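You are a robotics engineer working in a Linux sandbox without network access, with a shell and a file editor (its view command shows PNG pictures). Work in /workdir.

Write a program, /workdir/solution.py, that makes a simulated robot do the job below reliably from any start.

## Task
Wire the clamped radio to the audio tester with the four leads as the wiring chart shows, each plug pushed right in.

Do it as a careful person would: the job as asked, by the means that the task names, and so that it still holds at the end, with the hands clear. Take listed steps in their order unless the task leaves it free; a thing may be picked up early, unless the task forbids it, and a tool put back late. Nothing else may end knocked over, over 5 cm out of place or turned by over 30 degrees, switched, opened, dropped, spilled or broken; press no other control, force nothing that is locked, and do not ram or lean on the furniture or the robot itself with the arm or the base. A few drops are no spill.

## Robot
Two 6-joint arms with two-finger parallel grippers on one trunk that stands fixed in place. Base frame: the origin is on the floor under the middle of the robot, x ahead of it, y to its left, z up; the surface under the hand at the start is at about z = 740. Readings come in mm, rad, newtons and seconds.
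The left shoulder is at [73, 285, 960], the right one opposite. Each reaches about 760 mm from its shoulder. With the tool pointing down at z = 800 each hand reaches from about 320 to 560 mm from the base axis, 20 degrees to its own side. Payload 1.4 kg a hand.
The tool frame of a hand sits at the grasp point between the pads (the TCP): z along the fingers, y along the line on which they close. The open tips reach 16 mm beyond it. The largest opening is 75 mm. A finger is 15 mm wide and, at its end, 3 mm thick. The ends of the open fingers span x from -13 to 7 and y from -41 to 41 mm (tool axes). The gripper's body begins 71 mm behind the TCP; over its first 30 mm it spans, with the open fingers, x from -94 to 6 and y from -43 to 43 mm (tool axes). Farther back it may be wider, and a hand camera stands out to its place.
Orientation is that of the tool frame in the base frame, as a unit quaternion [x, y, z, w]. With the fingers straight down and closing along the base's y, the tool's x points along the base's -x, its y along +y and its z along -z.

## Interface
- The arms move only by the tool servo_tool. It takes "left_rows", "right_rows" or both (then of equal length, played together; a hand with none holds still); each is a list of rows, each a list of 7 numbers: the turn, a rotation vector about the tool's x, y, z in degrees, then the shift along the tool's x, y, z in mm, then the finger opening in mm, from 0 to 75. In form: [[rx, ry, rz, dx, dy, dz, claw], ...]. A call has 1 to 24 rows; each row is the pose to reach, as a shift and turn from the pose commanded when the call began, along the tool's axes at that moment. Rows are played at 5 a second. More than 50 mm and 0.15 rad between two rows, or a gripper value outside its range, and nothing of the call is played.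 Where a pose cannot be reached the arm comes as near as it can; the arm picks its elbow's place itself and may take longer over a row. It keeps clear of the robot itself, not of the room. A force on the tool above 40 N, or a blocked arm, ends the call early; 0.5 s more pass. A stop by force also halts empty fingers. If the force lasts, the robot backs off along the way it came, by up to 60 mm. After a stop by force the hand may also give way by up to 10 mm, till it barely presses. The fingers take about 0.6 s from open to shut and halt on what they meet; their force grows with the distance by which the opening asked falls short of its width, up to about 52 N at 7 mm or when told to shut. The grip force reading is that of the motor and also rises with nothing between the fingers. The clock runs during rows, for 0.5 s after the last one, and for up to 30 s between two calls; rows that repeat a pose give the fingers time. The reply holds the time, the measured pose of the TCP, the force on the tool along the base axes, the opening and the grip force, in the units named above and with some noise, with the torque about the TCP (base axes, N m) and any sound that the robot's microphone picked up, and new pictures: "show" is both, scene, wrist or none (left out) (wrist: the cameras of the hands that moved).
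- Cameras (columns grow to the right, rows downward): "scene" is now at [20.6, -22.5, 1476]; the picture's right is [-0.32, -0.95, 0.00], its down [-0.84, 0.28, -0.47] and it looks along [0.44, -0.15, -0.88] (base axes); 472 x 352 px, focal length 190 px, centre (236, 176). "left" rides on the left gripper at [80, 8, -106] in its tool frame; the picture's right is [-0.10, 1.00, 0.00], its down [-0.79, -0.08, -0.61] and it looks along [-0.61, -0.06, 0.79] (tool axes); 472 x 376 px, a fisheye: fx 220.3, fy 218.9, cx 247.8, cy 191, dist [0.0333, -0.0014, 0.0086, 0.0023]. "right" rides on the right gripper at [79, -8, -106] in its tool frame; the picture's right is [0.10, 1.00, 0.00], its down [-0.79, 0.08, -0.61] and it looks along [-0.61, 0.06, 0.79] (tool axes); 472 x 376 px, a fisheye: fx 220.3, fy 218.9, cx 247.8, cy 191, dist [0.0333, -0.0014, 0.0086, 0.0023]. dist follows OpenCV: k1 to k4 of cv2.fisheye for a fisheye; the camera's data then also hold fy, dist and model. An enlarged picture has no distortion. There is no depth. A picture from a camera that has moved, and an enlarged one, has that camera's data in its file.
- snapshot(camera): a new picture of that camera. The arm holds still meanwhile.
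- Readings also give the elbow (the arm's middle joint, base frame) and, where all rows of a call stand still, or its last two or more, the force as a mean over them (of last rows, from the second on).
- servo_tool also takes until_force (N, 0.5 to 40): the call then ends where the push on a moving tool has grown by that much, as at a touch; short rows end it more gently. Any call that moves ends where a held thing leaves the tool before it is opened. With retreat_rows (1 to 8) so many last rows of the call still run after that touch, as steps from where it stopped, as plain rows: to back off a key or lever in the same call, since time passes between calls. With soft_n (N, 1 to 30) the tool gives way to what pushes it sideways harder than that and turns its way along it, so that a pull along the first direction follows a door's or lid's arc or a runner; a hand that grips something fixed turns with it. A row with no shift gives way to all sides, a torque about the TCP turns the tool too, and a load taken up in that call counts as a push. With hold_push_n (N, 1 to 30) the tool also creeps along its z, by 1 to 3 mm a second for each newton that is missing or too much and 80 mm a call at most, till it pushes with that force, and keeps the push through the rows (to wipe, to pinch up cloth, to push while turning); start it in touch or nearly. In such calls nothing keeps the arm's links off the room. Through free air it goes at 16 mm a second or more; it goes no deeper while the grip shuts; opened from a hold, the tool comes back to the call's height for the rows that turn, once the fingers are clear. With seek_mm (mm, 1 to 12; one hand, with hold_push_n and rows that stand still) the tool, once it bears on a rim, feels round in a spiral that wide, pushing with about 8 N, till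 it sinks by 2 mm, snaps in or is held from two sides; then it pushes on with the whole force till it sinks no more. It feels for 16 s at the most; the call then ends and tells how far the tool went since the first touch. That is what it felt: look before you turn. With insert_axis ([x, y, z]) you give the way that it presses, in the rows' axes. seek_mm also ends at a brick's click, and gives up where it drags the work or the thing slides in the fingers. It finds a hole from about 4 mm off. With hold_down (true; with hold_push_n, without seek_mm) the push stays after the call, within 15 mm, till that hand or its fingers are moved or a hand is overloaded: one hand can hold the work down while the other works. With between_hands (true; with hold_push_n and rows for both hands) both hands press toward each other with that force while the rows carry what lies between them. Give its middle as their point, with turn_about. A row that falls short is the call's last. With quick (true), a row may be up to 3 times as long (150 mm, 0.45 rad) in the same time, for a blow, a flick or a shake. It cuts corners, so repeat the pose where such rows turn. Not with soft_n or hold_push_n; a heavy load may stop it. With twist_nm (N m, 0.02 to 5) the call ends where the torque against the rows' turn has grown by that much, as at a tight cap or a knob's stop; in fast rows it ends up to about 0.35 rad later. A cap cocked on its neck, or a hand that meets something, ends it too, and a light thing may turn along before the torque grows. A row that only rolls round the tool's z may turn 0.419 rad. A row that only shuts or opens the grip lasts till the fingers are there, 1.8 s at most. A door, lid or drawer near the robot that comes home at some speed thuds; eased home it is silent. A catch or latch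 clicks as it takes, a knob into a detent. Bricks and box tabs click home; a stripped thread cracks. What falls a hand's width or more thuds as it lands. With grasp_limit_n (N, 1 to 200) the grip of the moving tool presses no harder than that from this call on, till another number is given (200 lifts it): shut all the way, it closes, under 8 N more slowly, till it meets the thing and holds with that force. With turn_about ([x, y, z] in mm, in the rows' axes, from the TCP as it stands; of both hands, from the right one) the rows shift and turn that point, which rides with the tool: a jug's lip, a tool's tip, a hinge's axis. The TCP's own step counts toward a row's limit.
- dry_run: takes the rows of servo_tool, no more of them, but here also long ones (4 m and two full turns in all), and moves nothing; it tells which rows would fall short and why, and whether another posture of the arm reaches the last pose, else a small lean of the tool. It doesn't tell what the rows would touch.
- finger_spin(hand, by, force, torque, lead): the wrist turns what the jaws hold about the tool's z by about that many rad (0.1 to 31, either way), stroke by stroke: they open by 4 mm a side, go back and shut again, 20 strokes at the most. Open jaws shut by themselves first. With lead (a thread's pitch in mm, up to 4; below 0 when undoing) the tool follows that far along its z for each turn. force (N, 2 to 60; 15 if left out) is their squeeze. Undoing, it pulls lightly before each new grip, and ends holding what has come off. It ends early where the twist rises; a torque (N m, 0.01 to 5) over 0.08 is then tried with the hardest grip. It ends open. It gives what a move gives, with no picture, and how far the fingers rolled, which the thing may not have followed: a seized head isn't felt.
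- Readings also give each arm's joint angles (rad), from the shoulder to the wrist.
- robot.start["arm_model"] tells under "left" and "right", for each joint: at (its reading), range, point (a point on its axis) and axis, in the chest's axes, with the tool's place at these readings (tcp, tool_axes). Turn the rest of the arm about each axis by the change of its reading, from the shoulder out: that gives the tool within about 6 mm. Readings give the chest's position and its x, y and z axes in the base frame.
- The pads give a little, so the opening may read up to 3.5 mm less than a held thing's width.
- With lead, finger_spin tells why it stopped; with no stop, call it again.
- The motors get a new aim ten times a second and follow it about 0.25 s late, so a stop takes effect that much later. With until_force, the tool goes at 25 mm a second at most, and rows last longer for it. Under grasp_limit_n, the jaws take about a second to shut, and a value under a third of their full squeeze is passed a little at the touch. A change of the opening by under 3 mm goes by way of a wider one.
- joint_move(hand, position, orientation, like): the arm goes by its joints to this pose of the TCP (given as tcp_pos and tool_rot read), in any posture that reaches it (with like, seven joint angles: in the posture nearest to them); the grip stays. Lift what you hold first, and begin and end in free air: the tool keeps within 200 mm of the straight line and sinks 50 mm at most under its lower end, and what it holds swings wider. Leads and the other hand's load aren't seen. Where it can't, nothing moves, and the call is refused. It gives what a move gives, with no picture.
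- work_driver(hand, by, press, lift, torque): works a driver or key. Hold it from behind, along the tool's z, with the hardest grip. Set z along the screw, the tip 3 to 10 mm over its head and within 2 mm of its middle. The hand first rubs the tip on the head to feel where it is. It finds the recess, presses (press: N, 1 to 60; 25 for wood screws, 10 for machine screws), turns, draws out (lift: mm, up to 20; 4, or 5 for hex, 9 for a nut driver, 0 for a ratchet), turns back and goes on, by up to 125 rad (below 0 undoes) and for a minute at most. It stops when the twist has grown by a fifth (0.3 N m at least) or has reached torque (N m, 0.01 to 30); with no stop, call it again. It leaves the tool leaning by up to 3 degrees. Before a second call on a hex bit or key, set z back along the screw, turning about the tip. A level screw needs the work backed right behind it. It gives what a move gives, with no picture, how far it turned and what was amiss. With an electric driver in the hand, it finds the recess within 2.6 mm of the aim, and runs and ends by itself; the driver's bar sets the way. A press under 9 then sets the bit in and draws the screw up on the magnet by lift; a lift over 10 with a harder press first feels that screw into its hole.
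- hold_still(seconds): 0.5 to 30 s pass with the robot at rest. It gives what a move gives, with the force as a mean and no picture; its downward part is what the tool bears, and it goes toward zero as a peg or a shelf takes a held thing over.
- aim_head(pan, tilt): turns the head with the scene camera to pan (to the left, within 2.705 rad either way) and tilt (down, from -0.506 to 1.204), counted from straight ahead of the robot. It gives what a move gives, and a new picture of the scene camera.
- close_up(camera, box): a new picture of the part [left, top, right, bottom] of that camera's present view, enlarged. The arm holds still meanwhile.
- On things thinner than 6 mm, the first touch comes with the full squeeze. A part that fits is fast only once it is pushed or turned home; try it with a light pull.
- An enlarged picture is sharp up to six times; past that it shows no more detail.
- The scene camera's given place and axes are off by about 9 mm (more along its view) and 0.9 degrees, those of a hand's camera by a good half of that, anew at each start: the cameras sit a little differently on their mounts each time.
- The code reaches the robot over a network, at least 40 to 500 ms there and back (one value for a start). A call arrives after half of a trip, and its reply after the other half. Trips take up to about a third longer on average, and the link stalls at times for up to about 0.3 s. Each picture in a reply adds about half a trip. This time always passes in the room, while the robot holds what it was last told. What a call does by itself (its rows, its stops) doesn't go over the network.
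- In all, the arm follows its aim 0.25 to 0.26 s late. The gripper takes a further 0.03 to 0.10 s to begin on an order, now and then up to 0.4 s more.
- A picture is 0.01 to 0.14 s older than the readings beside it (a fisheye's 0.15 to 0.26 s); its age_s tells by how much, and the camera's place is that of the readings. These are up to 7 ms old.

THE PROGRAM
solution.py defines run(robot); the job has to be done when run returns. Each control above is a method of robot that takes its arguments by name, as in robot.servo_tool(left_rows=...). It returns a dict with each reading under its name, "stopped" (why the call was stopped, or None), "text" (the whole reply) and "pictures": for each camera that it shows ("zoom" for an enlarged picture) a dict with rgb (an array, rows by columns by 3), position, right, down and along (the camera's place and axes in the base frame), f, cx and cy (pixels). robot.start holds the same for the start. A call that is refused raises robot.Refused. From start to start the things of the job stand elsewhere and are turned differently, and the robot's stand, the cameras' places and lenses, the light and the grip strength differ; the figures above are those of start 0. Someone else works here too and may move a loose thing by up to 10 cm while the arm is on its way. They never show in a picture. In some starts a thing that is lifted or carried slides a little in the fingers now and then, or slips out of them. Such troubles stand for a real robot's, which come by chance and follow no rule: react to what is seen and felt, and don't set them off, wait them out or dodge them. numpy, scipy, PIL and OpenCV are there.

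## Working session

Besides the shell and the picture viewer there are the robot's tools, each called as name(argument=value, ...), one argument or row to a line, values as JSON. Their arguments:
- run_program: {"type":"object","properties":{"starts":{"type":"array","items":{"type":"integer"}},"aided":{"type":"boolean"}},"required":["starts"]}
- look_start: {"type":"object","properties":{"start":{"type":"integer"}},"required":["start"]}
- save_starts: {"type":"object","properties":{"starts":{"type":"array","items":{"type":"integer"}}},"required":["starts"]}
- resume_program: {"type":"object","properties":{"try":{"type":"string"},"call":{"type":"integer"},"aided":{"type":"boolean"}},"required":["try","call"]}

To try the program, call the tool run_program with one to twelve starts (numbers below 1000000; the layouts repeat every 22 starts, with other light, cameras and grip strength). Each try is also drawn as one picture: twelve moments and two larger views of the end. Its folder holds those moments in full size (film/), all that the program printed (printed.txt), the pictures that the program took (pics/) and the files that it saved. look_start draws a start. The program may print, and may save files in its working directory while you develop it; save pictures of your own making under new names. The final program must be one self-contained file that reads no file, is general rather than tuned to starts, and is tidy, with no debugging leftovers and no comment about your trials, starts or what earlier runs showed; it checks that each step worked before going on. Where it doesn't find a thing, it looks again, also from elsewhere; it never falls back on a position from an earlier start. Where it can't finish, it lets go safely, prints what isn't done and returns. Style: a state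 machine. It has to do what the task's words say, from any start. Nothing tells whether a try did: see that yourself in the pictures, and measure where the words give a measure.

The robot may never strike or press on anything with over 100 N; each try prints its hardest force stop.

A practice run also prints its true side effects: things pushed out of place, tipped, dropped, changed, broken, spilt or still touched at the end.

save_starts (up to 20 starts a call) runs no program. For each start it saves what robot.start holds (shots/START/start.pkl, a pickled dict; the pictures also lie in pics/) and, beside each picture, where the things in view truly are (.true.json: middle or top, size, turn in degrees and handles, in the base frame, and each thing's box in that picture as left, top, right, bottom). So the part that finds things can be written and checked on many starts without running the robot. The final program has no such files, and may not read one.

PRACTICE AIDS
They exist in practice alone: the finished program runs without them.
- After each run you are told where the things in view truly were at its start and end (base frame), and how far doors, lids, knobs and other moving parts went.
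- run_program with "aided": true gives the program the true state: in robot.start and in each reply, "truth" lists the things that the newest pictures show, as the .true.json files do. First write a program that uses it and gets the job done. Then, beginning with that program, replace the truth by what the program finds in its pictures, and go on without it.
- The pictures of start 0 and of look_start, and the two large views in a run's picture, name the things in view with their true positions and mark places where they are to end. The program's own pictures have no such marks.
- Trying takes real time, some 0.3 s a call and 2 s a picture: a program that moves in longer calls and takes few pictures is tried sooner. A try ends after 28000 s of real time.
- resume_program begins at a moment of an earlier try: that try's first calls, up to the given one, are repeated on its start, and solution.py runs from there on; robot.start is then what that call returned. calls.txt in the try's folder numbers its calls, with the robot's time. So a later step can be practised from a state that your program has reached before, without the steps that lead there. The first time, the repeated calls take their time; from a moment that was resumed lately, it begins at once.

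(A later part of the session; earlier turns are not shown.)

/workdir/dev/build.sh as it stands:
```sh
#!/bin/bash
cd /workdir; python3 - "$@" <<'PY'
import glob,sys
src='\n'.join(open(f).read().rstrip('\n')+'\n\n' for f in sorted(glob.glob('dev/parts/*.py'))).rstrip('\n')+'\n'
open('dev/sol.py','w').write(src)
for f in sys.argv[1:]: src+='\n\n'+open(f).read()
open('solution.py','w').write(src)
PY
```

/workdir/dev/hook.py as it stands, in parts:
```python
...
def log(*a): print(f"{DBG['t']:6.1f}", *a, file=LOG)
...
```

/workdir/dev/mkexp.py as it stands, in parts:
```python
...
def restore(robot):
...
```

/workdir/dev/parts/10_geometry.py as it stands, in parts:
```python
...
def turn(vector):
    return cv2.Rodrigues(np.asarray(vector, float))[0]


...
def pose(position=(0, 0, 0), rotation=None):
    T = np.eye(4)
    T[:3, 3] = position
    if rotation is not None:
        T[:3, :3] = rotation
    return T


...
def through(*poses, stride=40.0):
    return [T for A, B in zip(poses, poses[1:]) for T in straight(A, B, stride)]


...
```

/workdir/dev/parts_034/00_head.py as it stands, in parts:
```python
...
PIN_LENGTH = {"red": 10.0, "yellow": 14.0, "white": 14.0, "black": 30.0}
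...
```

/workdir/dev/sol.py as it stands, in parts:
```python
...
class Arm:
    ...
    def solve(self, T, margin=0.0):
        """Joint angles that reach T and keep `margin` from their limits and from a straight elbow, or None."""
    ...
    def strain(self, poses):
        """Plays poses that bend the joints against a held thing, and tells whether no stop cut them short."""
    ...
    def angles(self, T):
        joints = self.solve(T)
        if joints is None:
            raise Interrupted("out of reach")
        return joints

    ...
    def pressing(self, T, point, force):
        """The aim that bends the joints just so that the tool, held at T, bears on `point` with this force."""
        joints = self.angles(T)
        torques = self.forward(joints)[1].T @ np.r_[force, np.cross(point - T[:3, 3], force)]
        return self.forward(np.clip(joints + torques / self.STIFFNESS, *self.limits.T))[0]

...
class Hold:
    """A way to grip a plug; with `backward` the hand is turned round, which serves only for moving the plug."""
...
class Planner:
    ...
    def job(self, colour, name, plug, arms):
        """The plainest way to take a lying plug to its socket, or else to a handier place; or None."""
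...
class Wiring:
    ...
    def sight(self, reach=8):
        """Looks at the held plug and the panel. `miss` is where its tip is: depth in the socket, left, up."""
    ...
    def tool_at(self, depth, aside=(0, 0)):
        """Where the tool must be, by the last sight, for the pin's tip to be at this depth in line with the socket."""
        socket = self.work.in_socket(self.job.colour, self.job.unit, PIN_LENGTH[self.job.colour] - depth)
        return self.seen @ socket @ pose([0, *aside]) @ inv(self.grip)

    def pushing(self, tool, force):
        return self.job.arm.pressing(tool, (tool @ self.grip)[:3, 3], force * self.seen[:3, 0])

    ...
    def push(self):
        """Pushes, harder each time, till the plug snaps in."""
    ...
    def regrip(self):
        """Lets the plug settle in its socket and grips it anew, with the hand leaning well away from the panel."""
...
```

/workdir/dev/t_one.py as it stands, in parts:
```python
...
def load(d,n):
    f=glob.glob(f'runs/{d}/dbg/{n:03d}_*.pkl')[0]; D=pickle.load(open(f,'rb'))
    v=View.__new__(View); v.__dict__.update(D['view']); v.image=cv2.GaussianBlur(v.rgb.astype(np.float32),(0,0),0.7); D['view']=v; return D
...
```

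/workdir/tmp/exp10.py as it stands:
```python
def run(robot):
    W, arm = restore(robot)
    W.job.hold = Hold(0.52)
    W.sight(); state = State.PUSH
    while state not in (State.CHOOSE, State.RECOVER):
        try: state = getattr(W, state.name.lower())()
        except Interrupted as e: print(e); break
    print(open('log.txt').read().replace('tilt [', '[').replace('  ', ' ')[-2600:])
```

```bash
cd /workdir; ls runs | tail -15; cat runs/045*/printed.txt | tail -60; cat dev/hook.py
```

```text
034_start349
034_start350
034_start351
034_start352
034_start353
036_start350
037_start350
038_start332
039_start332
040_start332
041_start332
042_start332
043_start332
044_start332
045_start332
the plug does not go in
  0.0  [1] miss [13.2 0.4 0. ] [-0.3 0.2 -0.2] true 423 -323 789 yaw 0 tilt 85
  0.0 PUSH
 668.6  [2] miss [20.6 0.8 -0.5] [ 0.  1. -0.1] true 430 -323 789 yaw 0 tilt 84
 673.0  [3] miss [28.2 0.6 -1.2] [ 0.5 -0.8 -0.1] true 437 -323 788 yaw 0 tilt 87
 676.4  stopped in row 12 (right hand): the arm was blocked; the commanded pose is 
 676.4  [4] miss [28.1 1.2 -1.2] [ 0.4 -0.6 0.1] true 438 -323 787 yaw 0 tilt 87
 676.4 REGRIP
 680.1  [5] miss [35.  1.  4.6] [ 0.4 -2.1 1.2] true 437 -323 786 yaw 0 tilt 90
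 681.8  [6] miss [28.2 -1.3 8.1] [-0.1 -1.5 -0. ] true 437 -323 786 yaw 0 tilt 90
 683.5  [7] miss [25.9 -1.5 3.8] [ 0. -0.7 -0.2] true 437 -323 786 yaw 0 tilt 90
 684.9  [8] miss [27.4 -0.3 3.9] [-0. -0.7 -0. ] true 437 -323 786 yaw 0 tilt 90
 686.4  [9] miss [26.5 0.7 1.1] [-0.1 -0.3 0.1] true 437 -323 786 yaw 0 tilt 90
 688.8  shut 14.4 12.1
 690.0  shut 14.0 47.5
 690.0  [10] miss [27.5 0.3 -1.7] [-0.3 0.2 -0.1] true 437 -323 786 yaw 0 tilt 90
 690.0 PUSH
 694.2  [11] miss [31.3 0.7 -0.5] [ 0. -0.3 -0.1] true 441 -323 787 yaw 0 tilt 89
 698.4  [12] miss [34.  0.3 0.4] [ 0.1 -0.6 -0.1] true 444 -323 787 yaw 0 tilt 88
 702.6  [13] miss [34.1 0.4 -0.5] [ 0.2 0.3 -0.3] true 444 -323 787 yaw 0 tilt 88
 702.6 BACK_OFF
 704.9  [14] miss [-12.5 -1.1  1.1] [ 0.1 -0.3 -0.1] true 398 -325 788 yaw 0 tilt 87
 704.9 !! back_off Interrupted the plug does not go in

# ================= development hooks =================
import os, pickle, time, traceback, sys
np.set_printoptions(precision=1, suppress=True, linewidth=220)
DBG = {'n': 0, 't': 0.0, 'truth': None, 'state': '', 'W': None, 'reply': None, 'pic': None}
os.makedirs('dbg', exist_ok=True)
LOG = open('log.txt', 'w', buffering=1)
def log(*a): print(f"{DBG['t']:6.1f}", *a, file=LOG)
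def _six(T): return np.r_[T[:3, 3], np.degrees(turn_of(T[:3, :3]))]
def _dots(im, px, col, r=0.9):
    for u in np.asarray(px).reshape(-1, 2):
        if np.abs(u).max() < 5000: cv2.circle(im, tuple(int(x) for x in np.round(u * 16)), int(r * 16), col, -1, cv2.LINE_AA, 4)
def _save(tag, im, text='', **data):
    DBG['n'] += 1; name = f"dbg/{DBG['n']:03d}_{tag}"
    im = im.copy(); cv2.putText(im, f"{DBG['n']} {tag} {text}", (3, 13), 0, 0.42, (0, 255, 255), 1, cv2.LINE_AA)
    cv2.imwrite(name + '.jpg', im[:, :, ::-1], [cv2.IMWRITE_JPEG_QUALITY, 88])
    if data: pickle.dump(data, open(name + '.pkl', 'wb'))
    return DBG['n']
def _vd(v): return {k: x for k, x in v.__dict__.items() if k != 'image'}
def _wrap(cls, name, after):
    f = getattr(cls, name)
    def g(self, *a, **k):
        r = f(self, *a, **k)
        try: after(self, r, *a, **k)
        except Exception: log('HOOK', traceback.format_exc())
        return r
    setattr(cls, name, g)
def _true(colour, p):
    ts = [t for t in DBG['truth'] or [] if t['name'] == colour + ' plug']
    if not ts: return ''
    t = min(ts, key=lambda t: norm(np.array(t['centre']) - p)); return "true %d %d %d yaw %d tilt %d" % (*t['centre'], (t['yaw'] + 270) % 360 - 180, t['tilt'])
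def _plug(tag):
    def after(self, T, guess, *a):
        im = self.view.rgb.copy(); job = DBG['W'].job; X = T if T is not None else getattr(self, 'last', T)
        if X is not None:
            _dots(im, self.view.project(place(X, self.outline(X)[0][::2])), (255, 0, 255) if T is not None else (255, 0, 0))
            _dots(im, self.view.project(place(X, [[15 + PIN_LENGTH[job.colour], 0, 0]])), (0, 255, 255), 2)
        n = _save(tag, im, f'{self.quality[0]:.2f} {self.quality[1]:.2f}', view=_vd(self.view), guess=guess, T=T, tool=job.arm.tool, colour=job.colour, gap=job.arm.gap, args=a)
        if X is not None:
            rel = _six(inv(job.arm.tool @ inv(job.hold.pose)) @ X)
            log(f'  [{n}] {tag} {"" if T is not None else "NONE"} q {self.quality[0]:.2f} {self.quality[1]:.2f} at {X[:3, 3]} {np.degrees(heading(X)):.0f} rel {rel}', _six(inv(guess) @ X)[[0, 2]] if tag == 'hand' else '', _true(job.colour, X[:3, 3]))
    return after
def _fit(self, r, *a):
    if r[1] > getattr(self, 'quality', (-9,))[0]: self.last, self.quality = r[0], (r[1], self.scores(r[0], np.zeros((1, 3)), 1.2)[0])
_wrap(PlugFinder, 'fit', _fit)
_wrap(PlugFinder, 'on_bench', _plug('bench')); _wrap(PlugFinder, 'in_hand', _plug('hand'))
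def _learn(self, T, view, hidden):
    im = view.rgb.copy(); im[hidden > 0] //= 2
    if T is not None: _dots(im, view.project(place(T, np.r_[self.rim, SOCKETS])), (255, 0, 255))
    n = _save('learn', im, view=_vd(view), hidden=hidden, pose=self.pose, name=self.name, T=T)
    log(f'  [{n}] learn', self.name, np.round(getattr(self, 'quality', 0), 2).tolist(), None if T is None else _six(T), 'guess', _six(self.pose))
_wrap(Panel, 'learn', _learn)
MOVES = []
_glide = Arm.glide
def glide(self, poses, *a, **k):
    rec = dict(state=DBG['state'], side=self.side, n=DBG['n'], t=DBG['t'], q0=self.joints, unsure=self.unsure, dist=apart(self.aim, poses[-1])[0])
    _glide(self, poses, *a, **k)
    rec.update(q=self.joints, lag=self.turns(self.tool, poses[-1]), model=self.lag, err=self.tool[:3, 3] - poses[-1][:3, 3]); MOVES.append(rec); pickle.dump(MOVES, open('dbg/moves.pkl', 'wb'))
Arm.glide = glide
_look = Arm.look
def look(self, points):
    DBG['view'] = _look(self, points); return DBG['view']
Arm.look = look
_find_cable = Wiring.find_cable
def find_cable(self, pinch):
    r = None
    try:
        r = _find_cable(self, pinch); return r
    finally:
        v = DBG['view']; im = v.rgb.copy(); _dots(im, v.project(place(pinch, [[0, 0, 14]])), (255, 0, 0), 2)
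        if r is not None: _dots(im, v.project(place(r, [[x, 0, 14] for x in (-8, 0, 8)])), (255, 0, 255), 2)
        n = _save('cable', im, view=_vd(v), pinch=pinch, tool=self.job.arm.tool); log(f'  [{n}] cable', None if r is None else _six(inv(pinch) @ r))
Wiring.find_cable = find_cable
_wrap(Wiring, 'presence', lambda self, r, c, n: log('  presence', c, n, round(float(r), 2)))
_wrap(Wiring, 'lift', lambda self, r, arm, plug: log('  gap', arm.gap))
_wrap(Planner, 'job', lambda self, r, c, n, p, arms: len(arms) == 1 and log('  replanned', r and (np.degrees([r.hold.lean, r.hold.roll]), r.spot is not None)))
_wrap(Arm, 'grip', lambda self, r, o, **k: o < 5 and log('  shut', self.gap, DBG['reply'][self.side + '_grasp_force']))
_wrap(Panel, 'track', lambda self, T, view, hidden, guess, reach: DBG.update(track=(self, T, view, hidden, guess, reach)))
def _sight(self, ok, *a):
    P, T, view, hidden, guess, reach = DBG['track']; im = view.rgb.copy(); arm = self.job.arm; X = arm.tool @ self.grip
    cv2.drawContours(im, cv2.findContours(hidden, cv2.RETR_LIST, cv2.CHAIN_APPROX_NONE)[0], -1, (0, 120, 255), 1)
    if T is not None: _dots(im, view.project(place(T, P.rim)), (255, 0, 255)); _dots(im, view.project(place(T, SOCKETS)), (255, 128, 0), 1.6)
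    _dots(im, view.project(place(X, PlugFinder(view, self.job.colour).outline(X)[0][::2])), (0, 255, 0))
    _dots(im, view.project(place(X, [[15 + PIN_LENGTH[self.job.colour], 0, 0]])), (0, 255, 255), 1.6)
    n = _save('sight', im, f"{DBG['state']} {self.miss if T is not None else 'NONE'}", view=_vd(view), hidden=hidden, guess=guess, reach=reach, name=P.name, T=T, tool=arm.tool, grip=self.grip, colour=self.job.colour, gap=arm.gap)
    if T is None: log(f'  [{n}] sight NONE', np.round(getattr(P, 'quality', 0), 2).tolist())
    else: log(f'  [{n}] miss', self.miss, 'tilt', _six(inv(T) @ X)[3:], _true(self.job.colour, X[:3, 3]))
_wrap(Wiring, 'sight', _sight)
def _choose(self, job):
    L = self.layout; b = L.bench; im = L.rgb.copy(); im[~L.seen] = im[~L.seen] * 0.6
    for c in COLOURS:
        for sc, T in L.plugs(c) if any((c, u) not in self.work.seated for u in UNITS) else []:
            a, e = b.cells(place(T, [[0, 0, 0], [30, 0, 0]])).astype(int); cv2.arrowedLine(im, tuple(map(int, a)), tuple(map(int, e)), (255, 0, 255), 1)
            cv2.putText(im, f'{sc:.2f}', (int(a[0]) - 10, int(a[1]) - 9), 0, 0.33, (0, 0, 255), 1)
    pt = lambda T: tuple(int(x) for x in b.cells(T[:3, 3])); text = 'None'
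    if isinstance(job, Job):
        cv2.circle(im, pt(job.plug), 16, (0, 255, 255), 1); h = job.hold
        if job.spot is not None: cv2.circle(im, pt(job.spot), 8, (0, 0, 255), 1)
        text = f'{job.colour} {job.arm.side} -> {job.unit}{"" if job.spot is None else " RELAY"} cost {job.cost:.1f} lean {np.degrees(h.lean):.0f} roll {np.degrees(h.roll):.0f}{" back" * h.backward}' + ('' if job.spot is None else f' spot {job.spot[:2, 3]} {np.degrees(heading(job.spot)):.0f}')
        extra = f'at {job.plug[:2, 3]} {np.degrees(heading(job.plug)):.0f} ' + _true(job.colour, job.plug[:3, 3])
    elif job:
        cv2.arrowedLine(im, pt(job.tool), pt(shifted(job.tool, job.pull)), (0, 255, 255), 1); text = f'tug {job.colour} {job.arm.side}'; extra = f'{job.tool[:2, 3]} by {job.pull[:2]}'
    else: extra = ''
    n = _save('layout', im, text, layout=dict(rgb=L.rgb, seen=L.seen, bench=(b.front, b.back, b.right, b.left)), panels={k: p.pose for k, p in self.work.panels.items()}, seated=set(self.work.seated), sockets=self.work.sockets, failures=dict(self.work.failures))
    log(f'[{n}] JOB', text, extra)
_wrap(Planner, 'choose', _choose)
_camera_offset = camera_offset
def camera_offset(view, tool, gap):
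    r = _camera_offset(view, tool, gap); n = _save('tips', view.rgb, view=_vd(view), tool=tool, gap=gap); log(f'  [{n}] offset', r); return r
for _s in State:
    if _s is not State.DONE:
        def _mk(name, f):
            def g(self):
                DBG['state'] = name
                if name not in ('choose', 'line_up', 'carry', 'grasp', 'approach'): log(name.upper())
                try: return f(self)
                except Exception as e: log('!!', name, type(e).__name__, str(e)[:160]); raise
            return g
        setattr(Wiring, _s.name.lower(), _mk(_s.name.lower(), getattr(Wiring, _s.name.lower())))
class _Robot:
    def __init__(self, robot): self._r = robot; self.start = robot.start; self.Refused = robot.Refused; self.calls = self.pics = 0
    def __getattr__(self, name):
        def call(**k):
            r = getattr(self._r, name)(**k); self.calls += 1; self.pics += len(r.get('pictures') or ())
            DBG['t'] = r.get('t', DBG['t']); DBG['reply'] = r
            if r.get('truth') is not None and r.get('pictures'): DBG['truth'] = r['truth']
            if name == 'hold_still': log('  sway')
            if r.get('heard'): log('  heard', r['heard'])
            if r.get('stopped'): log('  stopped', r['stopped'][8:75])
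            x = [l for l in r.get('text', '').split('\n') if 'short' in l or 'reach' in l or 'clear' in l]
            if x: log('  note', x[0][:160])
            return r
        return call
def run(robot):
    R = _Robot(robot); W = DBG['W'] = Wiring(R); t0 = time.time(); c0 = time.process_time()
    try: W.run()
    except Exception: log(traceback.format_exc()); raise
    finally:
        if W.work: pickle.dump({k: p.__dict__ for k, p in W.work.panels.items()}, open('dbg/panels.pkl', 'wb'))
        log('END seated', len(W.work.seated) if W.work else None, 'rounds', W.rounds, 'calls', R.calls, 'pics', R.pics, f'real {time.time() - t0:.0f} cpu {time.process_time() - c0:.0f}')
```

```bash
cd /workdir; cat > tmp/exp11.py <<'EOF'
def press2(W, force, dip, rows, down=0.0):
    arm, colour = W.job.arm, W.job.colour
    home = W.tool_at(max(PIN_LENGTH[colour], W.miss[0]))
    tipped = home @ W.grip @ pose(rotation=turn([0, -dip if colour == "black" else dip, 0])) @ inv(W.grip)
    *swell, top = [W.pushing(tipped, level) for level in (4.5, 9, 13.5, 18, force)]
    log('press', force, dip, rows, 'turns', np.round(arm.angles(home), 2).tolist(), np.round(arm.solve(top) - arm.angles(home), 2).tolist() if arm.solve(top) is not None else None)
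    return arm.strain(through(arm.aim, *swell, stride=30) + through(swell[-1], *[top] * rows, swell[-1], stride=145)
                      + through(swell[-1], swell[1], home, stride=48))
def run(robot):
    W, arm = restore(robot)
    W.job.hold = Hold(0.52)
    W.sight(); W.push(); W.regrip()
    for force, dip, rows in ((25, 0, 2), (30, 0, 2), (32, 0, 2), (32, 0, 3), (34, 0, 2), (34, 0.03, 2), (30, 0, 6), (36, 0, 2)):
        press2(W, force, dip, rows); W.sight()
        if W.snapped and W.miss[0] > 36: break
    print(open('log.txt').read().replace('tilt [', '[').replace('  ', ' ')[-3600:])
EOF
python3 dev/mkexp.py 034_start332 332 106 right tmp/exp11.py; grep -n "PIN_LENGTH =" -A1 dev/parts/00_head.py; cat dev/parts/00_head.py; cat dev/parts/10_geometry.py
```

```text
2207168
29:PIN_LENGTH = {"red": 10.0, "yellow": 14.0, "white": 14.0, "black": 30.0}
30-PIN_RADIUS = {"red": 2.75, "yellow": 1.75, "white": 1.75, "black": 3.15}
"""Wire the clamped radio to the audio tester as the wiring chart shows.

Lengths are in mm and angles in rad. A pose is a 4 x 4 matrix in the base frame. A plug's frame sits in the
middle of its body with x along the pin; a panel's frame sits in the middle of its row of sockets with x into
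the unit.
"""
import re
from collections import Counter
from dataclasses import dataclass, replace
from enum import Enum, auto
from itertools import combinations, islice, product

import cv2
import numpy as np
from numpy.linalg import inv, norm
from scipy.optimize import linear_sum_assignment
from scipy.spatial.transform import Rotation

BENCH_Z = 740.0
MAT_RGB = (112.0, 150.0, 112.0)
COLOURS = ("red", "yellow", "white", "black")
UNITS = ("radio", "tester")
ENDS = tuple(product(COLOURS, UNITS))

PLUG_HALF = np.array([15.0, 7.5, 7.5])
PLUG_ROUNDING = 2.5
PLUG_Z = BENCH_Z + PLUG_HALF[2]
GLINT = {"red": 0.15, "yellow": 0.15, "white": 0.05, "black": 0.3}          # of the outline, lost to reflections
PIN_LENGTH = {"red": 10.0, "yellow": 14.0, "white": 14.0, "black": 30.0}
PIN_RADIUS = {"red": 2.75, "yellow": 1.75, "white": 1.75, "black": 3.15}
PIN_SHEEN = 1.4                                                             # rounding of the long pin's visible outline

SOCKETS = np.array([[0.0, y, 0.0] for y in (63, 21, -21, -63)])
SOCKET_Z = BENCH_Z + 46.0
LABEL_Z = 14.3
FACE = {"radio": (88.4, -27.5, 21.7), "tester": (93.8, -44.6, 21.7)}        # half width, foot, top
HOUSING = {"radio": ((-4, -101, -46), (175, 101, 27)), "tester": ((0, -95, -46), (141, 95, 23))}

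FINGER = np.array([[7, 0, 16], [-3, 0, 16], [7, 3, 16], [-3, 3, 16],            # y counts from the pad outward
                   [7, 7, -5], [7, 0, -5], [-23, 0, -5], [-23, 5, -5],
                   [7, 0, -55], [7, 25, -55], [-70, 2, -55], [-70, 25, -55]], float)
FINGER_TIP = np.array([6.5, 1.5, 15.5])

OPEN, PINCH_OPEN = 27.0, 34.0               # the fingers' opening around a plug and around a cable
PLUG_GAP = 14.1                             # the opening that the fingers read when shut on a plug
PINCHED = 3.0                               # the opening that holds a cable without crushing it
LEAST_LEAN = 0.3                            # of the hand, for it to clear the panel while pushing a plug in
HOVER = 60.0                                # above a lying plug, for the first look at it
CARRY_Z, TRAVEL_Z = BENCH_Z + 80, BENCH_Z + 135
# ---------------------------------------------------------------- geometry

def unit(v):
    v = np.asarray(v, float)
    return v / (norm(v, axis=-1, keepdims=True) + 1e-12)


def turn(vector):
    return cv2.Rodrigues(np.asarray(vector, float))[0]


def turn_of(matrix):
    return Rotation.from_matrix(matrix).as_rotvec()


def pose(position=(0, 0, 0), rotation=None):
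    T = np.eye(4)
    T[:3, 3] = position
    if rotation is not None:
        T[:3, :3] = rotation
    return T


def level_pose(position, yaw):
    return pose(position, turn([0, 0, yaw]))


def heading(T):
    return float(np.arctan2(T[1, 0], T[0, 0]))


def wrap(angle):
    return (angle + np.pi) % (2 * np.pi) - np.pi


def place(T, points):
    return np.asarray(points, float) @ T[:3, :3].T + T[:3, 3]


def nudged(T, step):
    """T shifted by step[:3] and turned by step[3:], in its own axes."""
    return T @ pose(step[:3], turn(step[3:6]))


def shifted(T, offset):
    return pose(offset) @ T


def at_height(T, z):
    return shifted(T, [0, 0, z - T[2, 3]])


def apart(A, B):
    """Distance and angle between two poses."""
    return norm(A[:3, 3] - B[:3, 3]), norm(turn_of(A[:3, :3].T @ B[:3, :3]))


def corners(xs, ys, zs):
    return np.array(list(product(xs, ys, zs)), float)


def cuboid(T, low, high):
    return place(T, corners(*zip(low, high)))


def lattice(low, high, step=12.0):
    return corners(*[np.linspace(a, b, int((b - a) / step) + 2) for a, b in zip(low, high)])


def straight(A, B, stride=40.0):
    """Poses along the straight way from A to B, without A."""
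    spin, way = turn_of(B[:3, :3] @ A[:3, :3].T), B[:3, 3] - A[:3, 3]
    n = int(max(1, np.ceil(norm(way) / stride), np.ceil(norm(spin) / max(0.145, stride / 330))))
    return [pose(A[:3, 3] + way * k / n, turn(spin * k / n) @ A[:3, :3]) for k in range(1, n + 1)]


def through(*poses, stride=40.0):
    return [T for A, B in zip(poses, poses[1:]) for T in straight(A, B, stride)]


def box_gap(points, low, high):
    """Signed distance of points from an axis-parallel box."""
    d = np.maximum(np.asarray(low) - points, points - np.asarray(high))
    return norm(np.maximum(d, 0), axis=-1) + np.minimum(d.max(-1), 0)
```

resume_program(
  try="034_start332",
  call=395,
  aided=true,
)

```text
start 332: the program ran to its end; ended at 689 s after 18 calls; force stops 0; side effects: wire black lead b is still touched; picture: runs/046_start332/film.png
truly, at the start (base frame, mm): black lead middle [365.0, 266.0, 737.0]; black plug middle [538.0, 225.0, 747.0], turned -114.0 degrees; black plug middle [514.0, 170.0, 747.0], turned -113.0 degrees; red lead middle [284.0, -184.0, 743.0]; red plug middle [264.0, 69.0, 747.0], turned 4.0 degrees; red plug middle [303.0, -438.0, 747.0], turned -176.0 degrees; yellow lead middle [379.0, -231.0, 743.0]; yellow plug middle [336.0, -18.0, 747.0], turned 11.0 degrees; yellow plug middle [417.0, -444.0, 747.0], turned -176.0 degrees; white lead middle [398.0, -205.0, 744.0]; white plug middle [411.0, -33.0, 747.0], turned 0.0 degrees; white plug middle [361.0, -372.0, 747.0], turned 164.0 degrees
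truly, at the end (base frame, mm): black lead middle [330.0, -156.0, 766.0]; black plug middle [447.0, 11.0, 786.0], turned -90.0 degrees; black plug middle [446.0, -323.0, 787.0], turned -90.0 degrees; red lead middle [328.0, -101.0, 760.0]; red plug middle [437.0, 53.0, 786.0], turned -90.0 degrees; red plug middle [436.0, -239.0, 785.0], turned -90.0 degrees; yellow lead middle [339.0, -168.0, 760.0]; yellow plug middle [439.0, -73.0, 786.0], turned -90.0 degrees; yellow plug middle [439.0, -281.0, 786.0], turned -90.0 degrees; white lead middle [358.0, -125.0, 766.0]; white plug middle [439.0, -31.0, 786.0], turned -89.0 degrees; white plug middle [439.0, -197.0, 786.0], turned -90.0 degrees; wiring chart middle [755.0, -69.0, 913.0], turned -80.0 degrees
  0.0  [1] miss [13.3 0.4 0. ] [-0.3 0.2 -0.2] true 423 -323 789 yaw 0 tilt 85
  0.0 PUSH
 668.6  [2] miss [21.7 0.8 -0.6] [ 0.2 1.1 -0.1] true 431 -323 789 yaw 0 tilt 84
 672.1  stopped in row 12 (right hand): the arm was blocked; the commanded pose is 
 672.1  [3] miss [26.5 0.4 -0.2] [ 0.3 -2.5 -0. ] true 436 -323 787 yaw 1 tilt 88
 675.7  stopped in row 12 (right hand): the arm was blocked (hand on something outs
 675.7  [4] miss [34.  0.4 0.2] [ 0.3 -3.5 -0.2] true 443 -323 787 yaw 0 tilt 89
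 675.7 REGRIP
 679.6  [5] miss [35.4 2.6 5.4] [ 0.5 -2.4 1.2] true 443 -323 786 yaw 0 tilt 89
 681.3  [6] miss [26.2 -2.2 -1.3] [-0.1 0.3 -0.2] true 443 -323 786 yaw 0 tilt 89
 683.7  shut 14.4 12.1
 684.7  shut 14.0 47.3
 684.7  [7] miss [33.9 -0.2 0.2] [ 0.3 -0. -0.1] true 443 -323 786 yaw 1 tilt 90
 684.7 press 25 0 2 turns [-0.07, 0.29, 2.58, -0.53, 1.53, -0.12] [0.01, -0.06, -0.13, -0.53, -0.05, -0.0]
 689.0  heard snap
 689.0  [8] miss [36.6 -0.  1.7] [ 0.1 -0.9 -0.2] true 446 -323 787 yaw 0 tilt 88
```

```bash
cd /workdir; tail -32 runs/045_start332/calls.txt | cut -c1-150; ls runs/045_start332/dbg; python3 - <<'EOF'
import pickle, numpy as np
st = pickle.load(open('shots/332/start.pkl','rb'))
m = st['arm_model']['right']
for k in m: print(k, np.round(np.array(m[k],float),2).tolist())
EOF
```

```text
394 661.2 s close_up
395 664.5 s servo_tool
396 664.7 s close_up
397 668.6 s servo_tool
398 668.7 s close_up
399 673.0 s servo_tool
400 673.1 s close_up
401 676.4 s servo_tool
402 676.5 s close_up
403 677.8 s servo_tool
404 679.1 s servo_tool
405 680.1 s servo_tool
406 680.3 s close_up
407 681.8 s servo_tool
408 681.9 s close_up
409 683.5 s servo_tool
410 683.6 s close_up
411 684.9 s servo_tool
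412 685.0 s close_up
413 686.4 s servo_tool
414 686.5 s close_up
415 688.8 s servo_tool
416 690.0 s servo_tool
417 690.1 s close_up
418 694.2 s servo_tool
419 694.3 s close_up
420 698.4 s servo_tool
421 698.5 s close_up
422 702.6 s servo_tool
423 702.7 s close_up
424 704.9 s servo_tool
425 705.0 s close_up
001_sight.jpg
001_sight.pkl
002_sight.jpg
002_sight.pkl
003_sight.jpg
003_sight.pkl
004_sight.jpg
004_sight.pkl
005_sight.jpg
005_sight.pkl
006_sight.jpg
006_sight.pkl
007_sight.jpg
007_sight.pkl
008_sight.jpg
008_sight.pkl
009_sight.jpg
009_sight.pkl
010_sight.jpg
010_sight.pkl
011_sight.jpg
011_sight.pkl
012_sight.jpg
012_sight.pkl
013_sight.jpg
013_sight.pkl
014_sight.jpg
014_sight.pkl
moves.pkl
at [0.13, 0.02, 0.0, 1.78, 1.33, 1.56, 0.13]
range [[-2.58, 3.02], [-1.54, 2.06], [0.0, 0.0], [0.03, 3.05], [-1.54, 1.54], [0.03, 3.11], [-2.06, 2.06]]
point [[60.0, -300.0, -40.9], [79.8, -297.5, 0.0], [79.8, -297.5, 0.0], [86.0, -296.7, 263.9], [336.2, -265.0, 264.6], [375.6, -260.1, 190.7], [336.5, -264.7, 155.3]]
axis [[0.0, 0.0, 1.0], [-0.13, 0.99, 0.0], [0.0, 0.0, 0.0], [-0.13, 0.99, 0.0], [-0.13, 0.99, 0.0], [-0.99, -0.13, -0.0], [0.0, 0.01, -1.0]]
slides [0.0, 0.0, 0.0, 0.0, 0.0, 0.0, 0.0]
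tcp [292.7, -263.7, 24.2]
tool_axes [[-1.0, -0.0, -0.0], [-0.0, 1.0, 0.01], [0.0, 0.01, -1.0]]
```

```bash
cd /workdir; cat > tmp/pre.py <<'EOF'
def press2(W, force, dip, rows, down=0.0):
    arm, colour = W.job.arm, W.job.colour
    home = W.tool_at(max(PIN_LENGTH[colour], W.miss[0]))
    tipped = home @ W.grip @ pose(rotation=turn([0, -dip if colour == "black" else dip, 0])) @ inv(W.grip)
    *swell, top = [arm.pressing(tipped, (tipped @ W.grip)[:3, 3], level * (W.seen[:3, 0] - down * W.seen[:3, 2])) for level in (4.5, 9, 13.5, 18, force)]
    log('press', force, dip, rows, down)
    return arm.strain(through(arm.aim, *swell, stride=30) + through(swell[-1], *[top] * rows, swell[-1], stride=145)
                      + through(swell[-1], swell[1], home, stride=48))
EOF
python3 - <<'EOF'
import pickle, numpy as np
a = pickle.load(open('runs/045_start332/dbg/011_sight.pkl','rb')); b = pickle.load(open('runs/045_start332/dbg/012_sight.pkl','rb'))
open('tmp/st45.py','w').write(f'''
def state45(robot):
    W, arm = restore(robot)
    W.job.hold = Hold(0.52); W.regripped = True
    W.seen, W.grip = np.array({a['T'].tolist()}), np.array({a['grip'].tolist()})
    arm.aim = W.tool_at(31.3)
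    W.seen = np.array({b['T'].tolist()})
    W.sight()
    return W, arm
''')
EOF
cat tmp/pre.py tmp/st45.py > tmp/exp12.py; cat >> tmp/exp12.py <<'EOF'
def run(robot):
    W, arm = state45(robot)
    for args in ((30, 0, 2), (30, 0.04, 2), (30, 0, 2, 0.1), (30, 0, 2, -0.1), (26, 0, 4), (34, 0, 2), (30, 0, 6), (36, 0, 2)):
        press2(W, *args); W.sight()
        if W.snapped and W.miss[0] > 36: break
    print(open('log.txt').read().replace('tilt [', '[').replace('  ', ' ')[-3600:])
EOF
python3 dev/mkexp.py 034_start332 332 106 right tmp/exp12.py
```

```text
2207168
```

resume_program(
  try="045_start332",
  call=421,
  aided=true,
)

```text
start 332: the program ran to its end; ended at 708 s after 5 calls; force stops 0; side effects: wire black lead b is still touched; picture: runs/047_start332/film.png
truly, at the start (base frame, mm): black lead middle [365.0, 266.0, 737.0]; black plug middle [538.0, 225.0, 747.0], turned -114.0 degrees; black plug middle [514.0, 170.0, 747.0], turned -113.0 degrees; red lead middle [284.0, -184.0, 743.0]; red plug middle [264.0, 69.0, 747.0], turned 4.0 degrees; red plug middle [303.0, -438.0, 747.0], turned -176.0 degrees; yellow lead middle [379.0, -231.0, 743.0]; yellow plug middle [336.0, -18.0, 747.0], turned 11.0 degrees; yellow plug middle [417.0, -444.0, 747.0], turned -176.0 degrees; white lead middle [398.0, -205.0, 744.0]; white plug middle [411.0, -33.0, 747.0], turned 0.0 degrees; white plug middle [361.0, -372.0, 747.0], turned 164.0 degrees
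truly, at the end (base frame, mm): black lead middle [331.0, -156.0, 766.0]; black plug middle [447.0, 11.0, 786.0], turned -90.0 degrees; black plug middle [447.0, -323.0, 787.0], turned -90.0 degrees; red lead middle [328.0, -101.0, 760.0]; red plug middle [437.0, 53.0, 786.0], turned -90.0 degrees; red plug middle [436.0, -239.0, 785.0], turned -90.0 degrees; yellow lead middle [339.0, -168.0, 760.0]; yellow plug middle [439.0, -73.0, 786.0], turned -90.0 degrees; yellow plug middle [439.0, -281.0, 786.0], turned -90.0 degrees; white lead middle [358.0, -125.0, 766.0]; white plug middle [439.0, -31.0, 786.0], turned -89.0 degrees; white plug middle [439.0, -197.0, 786.0], turned -90.0 degrees; wiring chart middle [755.0, -69.0, 913.0], turned -80.0 degrees
  0.0  [1] miss [33.8 0.4 0.1] [ 0.2 -0.5 -0.1] true 444 -323 787 yaw 0 tilt 88
  0.0 press 30 0 2 0.0
 703.0  [2] miss [34.1 0.2 0.1] [ 0.2 -0.3 -0.1] true 444 -323 787 yaw 0 tilt 88
 703.0 press 30 0.04 2 0.0
 707.4  heard snap
 707.4  [3] miss [37.3 0.2 0.4] [ 0.3 -0.9 -0.1] true 447 -323 787 yaw 0 tilt 88
```

```bash
cd /workdir; python3 - <<'EOF'
import sys; sys.path.insert(0,'dev'); from sub import sub
sub('70_machine', ("""    PRESSES = (((19, 0.0), (24, 0.07), (29, 0.03)),         # force and dip: with the grip taken on the mat,
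               ((25, 0.0), (30, 0.0), (32, -0.03)))         # and with one taken in the socket
""", """    PRESSES = (((19, 0.0), (24, 0.07), (29, 0.03)),                     # force and dip: with the grip taken on the mat,
               ((25, 0.01), (30, 0.04), (32, 0.02), (32, 0.06)))        # and with one taken in the socket
"""))
EOF
grep -n "701\.\|700\.\|699\." runs/034_start339/calls.txt | head; awk '$1>=690 && $1<=760' runs/034_start339/log.txt | cut -c1-170 | head -40; python3 dev/mkexp.py 034_start339 339 132 right tmp/exp10.py
```

```text
421:421 701.9 s servo_tool
 690.2   [129] hand  q 0.73 0.68 at [ 333.2 -268.   824.3] -0 rel [ -2.3   0.3   0.4 -14.   -0.4   0. ] [0.2 3.5] true 341 -270 823 yaw -1 tilt 70
 694.0   sway
 694.0   [130] miss [-31.2   3.7  -1.9] tilt [-0.2  2.4 -1.4] true 382 -270 785 yaw -1 tilt 86
 696.7   [131] miss [-11.7   0.2   5.6] tilt [ 0.4 -0.   0.1] true 402 -273 792 yaw 0 tilt 89
 698.5   [132] miss [-5.6 -0.3  2.4] tilt [ 0.2 -0.1  0.1] true 409 -274 790 yaw 0 tilt 89
 698.5 ENTER
 701.9   [133] miss [ 9.7  0.  -0.6] tilt [0.1 1.  0.1] true 424 -273 787 yaw 0 tilt 88
 701.9 PUSH
 706.3   [134] miss [27.1  0.5 -0.4] tilt [ 0.1 -0.   0. ] true 441 -273 786 yaw 0 tilt 89
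 709.8   stopped in row 11 (right hand): the arm was blocked; the commanded pose is 
 709.8   [135] miss [28.2  0.1  1. ] tilt [ 0.3 -3.  -0.1] true 442 -273 786 yaw 0 tilt 91
 713.3   stopped in row 11 (right hand): the arm was blocked; the commanded pose is 
 713.3   [136] miss [28.6  0.5 -1. ] tilt [-0.2  2.  -0. ] true 443 -273 787 yaw 0 tilt 87
 716.9   stopped in row 12 (right hand): the arm was blocked; the commanded pose is 
 716.9   [137] miss [28.1  0.8  3.8] tilt [ 0.4 -6.1 -0.1] true 443 -273 785 yaw 0 tilt 91
 720.6   stopped in row 12 (right hand): the arm was blocked; the commanded pose is 
 720.6   [138] miss [28.6  0.6 -3.1] tilt [ 0.2  5.1 -0.3] true 443 -273 787 yaw 0 tilt 87
 720.6 BACK_OFF
 726.5   sway
 726.5   [139] hand  q 0.46 0.52 at [ 295.7 -273.3  828.4] -1 rel [ -2.7  -0.3  -1.5 -14.   -0.3  -0. ] [-0.2  1.5] true 305 -276 827 yaw 0 tilt 56
 728.4   [140] miss [-30.9   0.2   1.6] tilt [-0.2  3.1 -1.4] true 383 -273 791 yaw -1 tilt 80
 730.7   [141] miss [-15.3   1.    3.5] tilt [ 0.   0.2 -0. ] true 399 -272 791 yaw 1 tilt 83
 732.5   [142] miss [-7.2 -0.7  3.2] tilt [-0.1 -0.1 -0.3] true 407 -274 790 yaw 0 tilt 83
 732.5 ENTER
 736.1   [143] miss [12.5 -0.1  2.5] tilt [ 0.3  0.5 -0.2] true 426 -273 790 yaw 1 tilt 82
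 736.1 PUSH
 739.4   stopped in row 10 (right hand): the arm was blocked; the commanded pose is 
 739.4   [144] miss [13.3  0.1  2.1] tilt [0.2 2.9 0. ] true 428 -273 791 yaw 1 tilt 80
 742.8   stopped in row 11 (right hand): the arm was blocked; the commanded pose is 
 742.8   [145] miss [20.1  0.5  2.5] tilt [ 0.2 -1.8 -0. ] true 434 -273 788 yaw 1 tilt 85
 746.3   stopped in row 11 (right hand): the arm was blocked; the commanded pose is 
 746.3   [146] miss [19.4 -0.1 -2. ] tilt [ 0.   3.8 -0.1] true 434 -273 788 yaw 1 tilt 85
 749.8   stopped in row 11 (right hand): the arm was blocked; the commanded pose is 
 749.8   [147] miss [12.5  0.4  2. ] tilt [ 0.6 -3.3  0. ] true 428 -273 787 yaw 1 tilt 89
 753.3   stopped in row 11 (right hand): the arm was blocked; the commanded pose is 
 753.3   [148] miss [16.6  0.3 -2.2] tilt [-0.1  7.4 -0.1] true 432 -273 790 yaw 1 tilt 81
 753.3 BACK_OFF
 757.1   stopped in row 4 (right hand): the force on the tool passed its limit at 44
 757.1 !! carry Interrupted stopped in row 4 (right hand): the force on the tool passed its limit at 44 N (the readings are from after the stop); the commanded pose is no
 757.1 RECOVER
2143684
```

resume_program(
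  try="034_start339",
  call=421,
  aided=true,
)

```text
start 339: the program ran to its end; ended at 727 s after 14 calls; force stops 1, the hardest at 40 N; side effects: none; picture: runs/048_start339/film.png
truly, at the start (base frame, mm): black lead middle [338.0, 168.0, 742.0]; black plug middle [489.0, 263.0, 747.0], turned -68.0 degrees; black plug middle [512.0, 207.0, 747.0], turned -68.0 degrees; red lead middle [273.0, -181.0, 743.0]; red plug middle [291.0, 73.0, 747.0], turned -4.0 degrees; red plug middle [256.0, -435.0, 747.0], turned 176.0 degrees; yellow lead middle [361.0, -219.0, 743.0]; yellow plug middle [350.0, -3.0, 747.0], turned 3.0 degrees; yellow plug middle [371.0, -436.0, 747.0], turned -177.0 degrees; white lead middle [412.0, -75.0, 743.0]; white plug middle [426.0, 96.0, 747.0], turned -5.0 degrees; white plug middle [397.0, -246.0, 747.0], turned 175.0 degrees; top tool cabinet drawer middle [557.0, 750.0, 872.0], slid to 0.0 (shut 0.0, open 375.0)
truly, at the end (base frame, mm): black lead middle [329.0, -108.0, 766.0]; black plug middle [447.0, 61.0, 786.0], turned -90.0 degrees; black plug middle [447.0, -273.0, 786.0], turned -90.0 degrees; red lead middle [325.0, -41.0, 757.0]; red plug middle [437.0, 103.0, 786.0], turned -90.0 degrees; red plug middle [437.0, -189.0, 785.0], turned -90.0 degrees; yellow lead middle [335.0, -124.0, 760.0]; yellow plug middle [439.0, -23.0, 786.0], turned -90.0 degrees; yellow plug middle [439.0, -231.0, 786.0], turned -90.0 degrees; white lead middle [359.0, -65.0, 763.0]; white plug middle [438.0, 19.0, 786.0], turned -90.0 degrees; white plug middle [439.0, -147.0, 786.0], turned -90.0 degrees; wiring chart middle [727.0, -194.0, 913.0], turned -91.0 degrees
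truly, parts that move: top tool cabinet drawer slides from 0 (shut) to 375 (open) mm: 0 at the start, 0 to 0 on the way, 0 at the end
  0.0  [1] miss [ 9.9 0.2 -0.5] [0.1 1. 0.1] true 424 -273 787 yaw 0 tilt 88
  0.0 PUSH
 706.6  [2] miss [25.1 0.4 -0.7] [-0.  0.4 0. ] true 439 -273 787 yaw 0 tilt 89
 710.3  heard snap
 710.3  stopped in row 12 (right hand): the arm was blocked; the commanded pose is 
 710.3  [3] miss [32.6 0.3 2.3] [ 0.2 -3.7 -0.1] true 447 -273 786 yaw 0 tilt 90
 710.3 SEAT
 714.0  stopped in row 11 (right hand): the arm was blocked; the commanded pose is 
 714.0  [4] miss [30.9 0.1 2.6] [ 0.2 -3.6 -0.1] true 445 -273 786 yaw 0 tilt 89
 717.5  stopped in row 11 (right hand): the arm was blocked; the commanded pose is 
 717.5  [5] miss [32.  0.6 2.4] [ 0. -4. -0.] true 446 -273 786 yaw 0 tilt 90
 722.3  [6] miss [33.1 0.6 1.3] [ 0.1 -1.7 -0.1] true 447 -273 787 yaw 0 tilt 88
 722.3 RELEASE
```

```bash
cd /workdir; python3 dev/mkexp.py 034_start350 350 244 right tmp/exp10.py; sed -n '709,712p' runs/034_start350/calls.txt; grep -n "\[24[2-9]\]\|\[25[0-3]\]" runs/034_start350/log.txt | cut -c1-150
```

```text
2111936
709 1064.3 s servo_tool
710 1064.4 s close_up
711 1067.5 s servo_tool
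712 1067.7 s close_up
379:1060.4   [242] miss [-35.2   3.7 -10.9] tilt [ 4.  2. -3.] true 430 -267 780 yaw -3 tilt 85
380:1062.6   [243] miss [-15.2   1.7   0.8] tilt [0.5 0.5 0.4] true 450 -272 789 yaw 0 tilt 87
381:1064.3   [244] miss [-5.7  1.7  1.7] tilt [0.3 0.2 0.3] true 459 -272 790 yaw 0 tilt 88
383:1067.5   [245] miss [12.1  0.4  0.3] tilt [0.1 0.5 0. ] true 477 -273 788 yaw 0 tilt 87
385:1071.8   [246] miss [20.   0.3 -0.1] tilt [ 0.3  1.7 -0. ] true 485 -273 788 yaw 0 tilt 86
387:1076.2   [247] miss [30.2 -0.4 -0.4] tilt [0.5 0.4 0.1] true 495 -273 787 yaw 0 tilt 88
388:1080.6   [248] miss [30.  -0.  -0.7] tilt [0.5 0.8 0.2] true 495 -273 786 yaw 0 tilt 89
```

resume_program(
  try="034_start350",
  call=711,
  aided=true,
)

```text
start 350: the program ran to its end; ended at 1091 s after 14 calls; force stops 2, the hardest at 55 N; side effects: none; picture: runs/049_start350/film.png
truly, at the start (base frame, mm): black lead middle [366.0, 297.0, 741.0]; black plug middle [535.0, 240.0, 747.0], turned -118.0 degrees; black plug middle [506.0, 187.0, 747.0], turned -118.0 degrees; red lead middle [422.0, -190.0, 744.0]; red plug middle [470.0, 56.0, 747.0], turned -5.0 degrees; red plug middle [381.0, -439.0, 747.0], turned 169.0 degrees; yellow lead middle [400.0, -134.0, 743.0]; yellow plug middle [380.0, 82.0, 747.0], turned 5.0 degrees; yellow plug middle [419.0, -350.0, 748.0], turned -175.0 degrees; white lead middle [438.0, -74.0, 743.0]; white plug middle [431.0, 95.0, 747.0], turned -5.0 degrees; white plug middle [449.0, -244.0, 747.0], turned 176.0 degrees
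truly, at the end (base frame, mm): black lead middle [406.0, -146.0, 769.0]; black plug middle [495.0, 61.0, 786.0], turned -89.0 degrees; black plug middle [497.0, -273.0, 786.0], turned -90.0 degrees; red lead middle [436.0, -56.0, 763.0]; red plug middle [486.0, 102.0, 786.0], turned -89.0 degrees; red plug middle [486.0, -189.0, 786.0], turned -91.0 degrees; yellow lead middle [390.0, -110.0, 759.0]; yellow plug middle [489.0, -23.0, 786.0], turned -90.0 degrees; yellow plug middle [489.0, -231.0, 786.0], turned -90.0 degrees; white lead middle [408.0, -58.0, 762.0]; white plug middle [489.0, 19.0, 786.0], turned -90.0 degrees; white plug middle [489.0, -147.0, 786.0], turned -90.0 degrees; wiring chart middle [764.0, -125.0, 913.0], turned -89.0 degrees
  0.0  [1] miss [12.6 -0.1 -0.8] [-0.1 0.2 -0. ] true 476 -273 788 yaw 0 tilt 87
  0.0 PUSH
1071.0  [2] miss [20.3 -0.1 -0.5] [0.2 1.7 0. ] true 484 -273 788 yaw 0 tilt 86
1075.4  heard snap
1075.4  [3] miss [32.5 0.2 -0.1] [ 0.8 -0.6 0.2] true 497 -273 787 yaw 0 tilt 88
1075.4 SEAT
1078.8  stopped in row 12 (right hand): the arm was blocked; the commanded pose is 
1078.8  [4] miss [32.2 -0.2 -0.4] [ 0.6 -1.9 0.4] true 497 -273 786 yaw 0 tilt 91
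1082.3  stopped in row 12 (right hand): the arm was blocked; the commanded pose is 
1082.3  [5] miss [32.7 0.1 1.2] [-0. -3.6 0.4] true 497 -273 785 yaw 0 tilt 92
1086.8  [6] miss [32.8 0.4 0.4] [-0.3 -1.4 0.4] true 497 -273 787 yaw 0 tilt 89
1086.8 RELEASE
```

```bash
cd /workdir; python3 - <<'EOF'
import sys; sys.path.insert(0,'dev'); from sub import sub
sub('70_machine', ("self.effort = force, dip\n", "self.effort = force, min(dip, 0.03)\n"))
EOF
cat dev/brief.sh; cat dev/t_jam.py; cat dev/t_sock.py; bash dev/build.sh dev/hook.py; python3 -c "import ast;ast.parse(open('/workdir/solution.py').read())"
```

```text
#!/bin/bash
# one line per job
for d in /workdir/runs/$1*; do echo "== $(basename $d)"; python3 - $d/log.txt <<'PY'
import sys,re
out=''
for l in open(sys.argv[1]):
    t=l[:6].strip(); b=l[7:].strip()
    if 'JOB' in b: out+='\n'+t+' '+re.sub(r' cost [\d.-]+| true.*','',b).replace('JOB ','')+' |'
    elif ' bench ' in b: out+='b' if 'NONE' not in b else 'B'
    elif ' hand ' in b[:14]: out+=' h' if 'NONE' not in b else ' H'
    elif 'miss' in b: out+='.'
    elif 'sight NONE' in b: out+='?'
    elif b in('ENTER','PUSH','BACK_OFF','RELEASE','RELAY'): out+={'ENTER':'E','PUSH':'P','BACK_OFF':'<','RELEASE':' OK','RELAY':' laid'}[b]
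    elif b.startswith('heard'): out+='*' if 'snap' in b else '('+b+')'
    elif b.startswith('!!'): out+=' !!'+b[3:70].replace('Interrupted ','')
    elif b.startswith('gap') and abs(float(b[4:])-14.1)>0.6: out+=' '+b
    elif b.startswith('shut') and abs(float(b.split()[1])-14.7)>1: out+=' '+b
    elif b.startswith('replanned'): out+=' '+b+' '
    elif b.startswith('presence'): out+=' '+b.split()[1][0]+b.split()[3]
    elif b.startswith('stopped') and 'as much as' not in b: out+=' [stop]'
    elif b=='sway': out+='~'
    elif b.startswith('note'): out+=' [note]'
    elif b.startswith('END') or 'HOOK' in b or 'Error' in l or b.startswith('LOST'): out+='\n'+t+' '+b
print(out.strip())
PY
done
import glob,re,sys,numpy as np
R=[]
for d in sorted(sum((glob.glob(f'runs/{b}_start*') for b in sys.argv[1:]),[])):
    L=open(d+'/log.txt').read().splitlines(); cur=None; last=None
    for l in L:
        if 'JOB' in l and 'tug' not in l and 'None' not in l:
            job=re.search(r'JOB (\w+) (\w+) -> (\w+).*lean (\d+) roll (-?\d+)',l).groups()
        m=re.search(r'\[(\d+)\] miss \[(.*?)\] tilt \[(.*?)\] true (\S+) (\S+) (\S+) yaw (\S+) tilt (\S+)',l)
        if m:
            last=(float(m.group(2).split()[0]),float(m.group(3).split()[1]),90-int(m.group(8)))
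            if cur is not None: cur['seq'].append(last); cur['txt']+=' %.0f/%.1f/%d'%last
        if l.endswith('PUSH'): cur=dict(d=d[5:],job=job,before=last,seq=[],txt='%.0f/%.1f/%d |'%last,snap=None)
        if cur is not None:
            if 'heard snap' in l and cur['snap'] is None: cur['snap']=len(cur['seq']); cur['txt']+=' *'
            if 'blocked' in l: cur['txt']+=' B'+re.search(r'row (\d+)',l).group(1)
            if l.endswith('RELEASE') or l.endswith('BACK_OFF'): cur['end']=l.split()[-1]; R.append(cur); cur=None
for c in ('red','yellow','white','black'):
    A=[r for r in R if r['job'][0]==c]
    print(c,len(A),'first',sum(r['snap']==0 for r in A),'second',sum(r['snap']==1 for r in A),'third',sum(r['snap']==2 for r in A),'none',sum(r['snap'] is None for r in A))
B=[r for r in R if r['job'][0]=='black']
for t in range(-6,9):
    A=[r for r in B if r['before'][2]==t]
    if A: print('true nose-down',t,len(A),'first',sum(r['snap']==0 for r in A),'later',sum(r['snap'] in (1,2) for r in A),'none',sum(r['snap'] is None for r in A))
for r in R:
    if r['snap']!=0: print(r['d'],*r['job'],r['txt'],r['end'])
import glob,re,sys,numpy as np,collections
R=collections.defaultdict(list)
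for d in sorted(sum((glob.glob(f'runs/{b}_start*') for b in sys.argv[1:]),[])):
    cur=None
    for l in open(d+'/log.txt').read().splitlines():
        if 'JOB' in l and 'tug' not in l and 'None' not in l: job=re.search(r'JOB (\w+) (\w+) -> (\w+).*lean (\d+) roll (-?\d+)',l).groups()
        m=re.search(r'\[(\d+)\] miss \[(.*?)\] tilt \[(.*?)\] true (\S+) (\S+) (\S+) yaw (\S+) tilt (\S+)',l)
        if m:
            last=m
            if cur is not None: cur['n']+=1
        if l.endswith('PUSH'): cur=dict(n=0,snap=None,B=0)
        if cur is not None:
            if 'heard snap' in l and cur['snap'] is None: cur['snap']=cur['n']
            if 'blocked' in l: cur['B']+=1
            if l.endswith('RELEASE') or l.endswith('BACK_OFF'):
                x,y=float(last.group(4)),float(last.group(5)); full={'black':447,'red':437,'white':439,'yellow':439}[job[0]]+(50 if x>465 else 0)
                R[(job[0]=='black',job[1],x>465,int(round(y/40)*40))].append((cur['snap'],cur['B']/cur['n'],x-full,l.endswith('RELEASE'))); cur=None
for k in sorted(R):
    A=R[k]; print(k,len(A),'first',sum(a[0]==0 for a in A),'none',sum(a[0] is None for a in A),'blocked %.2f'%np.mean([a[1] for a in A]),'short',dict(collections.Counter(int(a[2]) for a in A if a[3])))
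```

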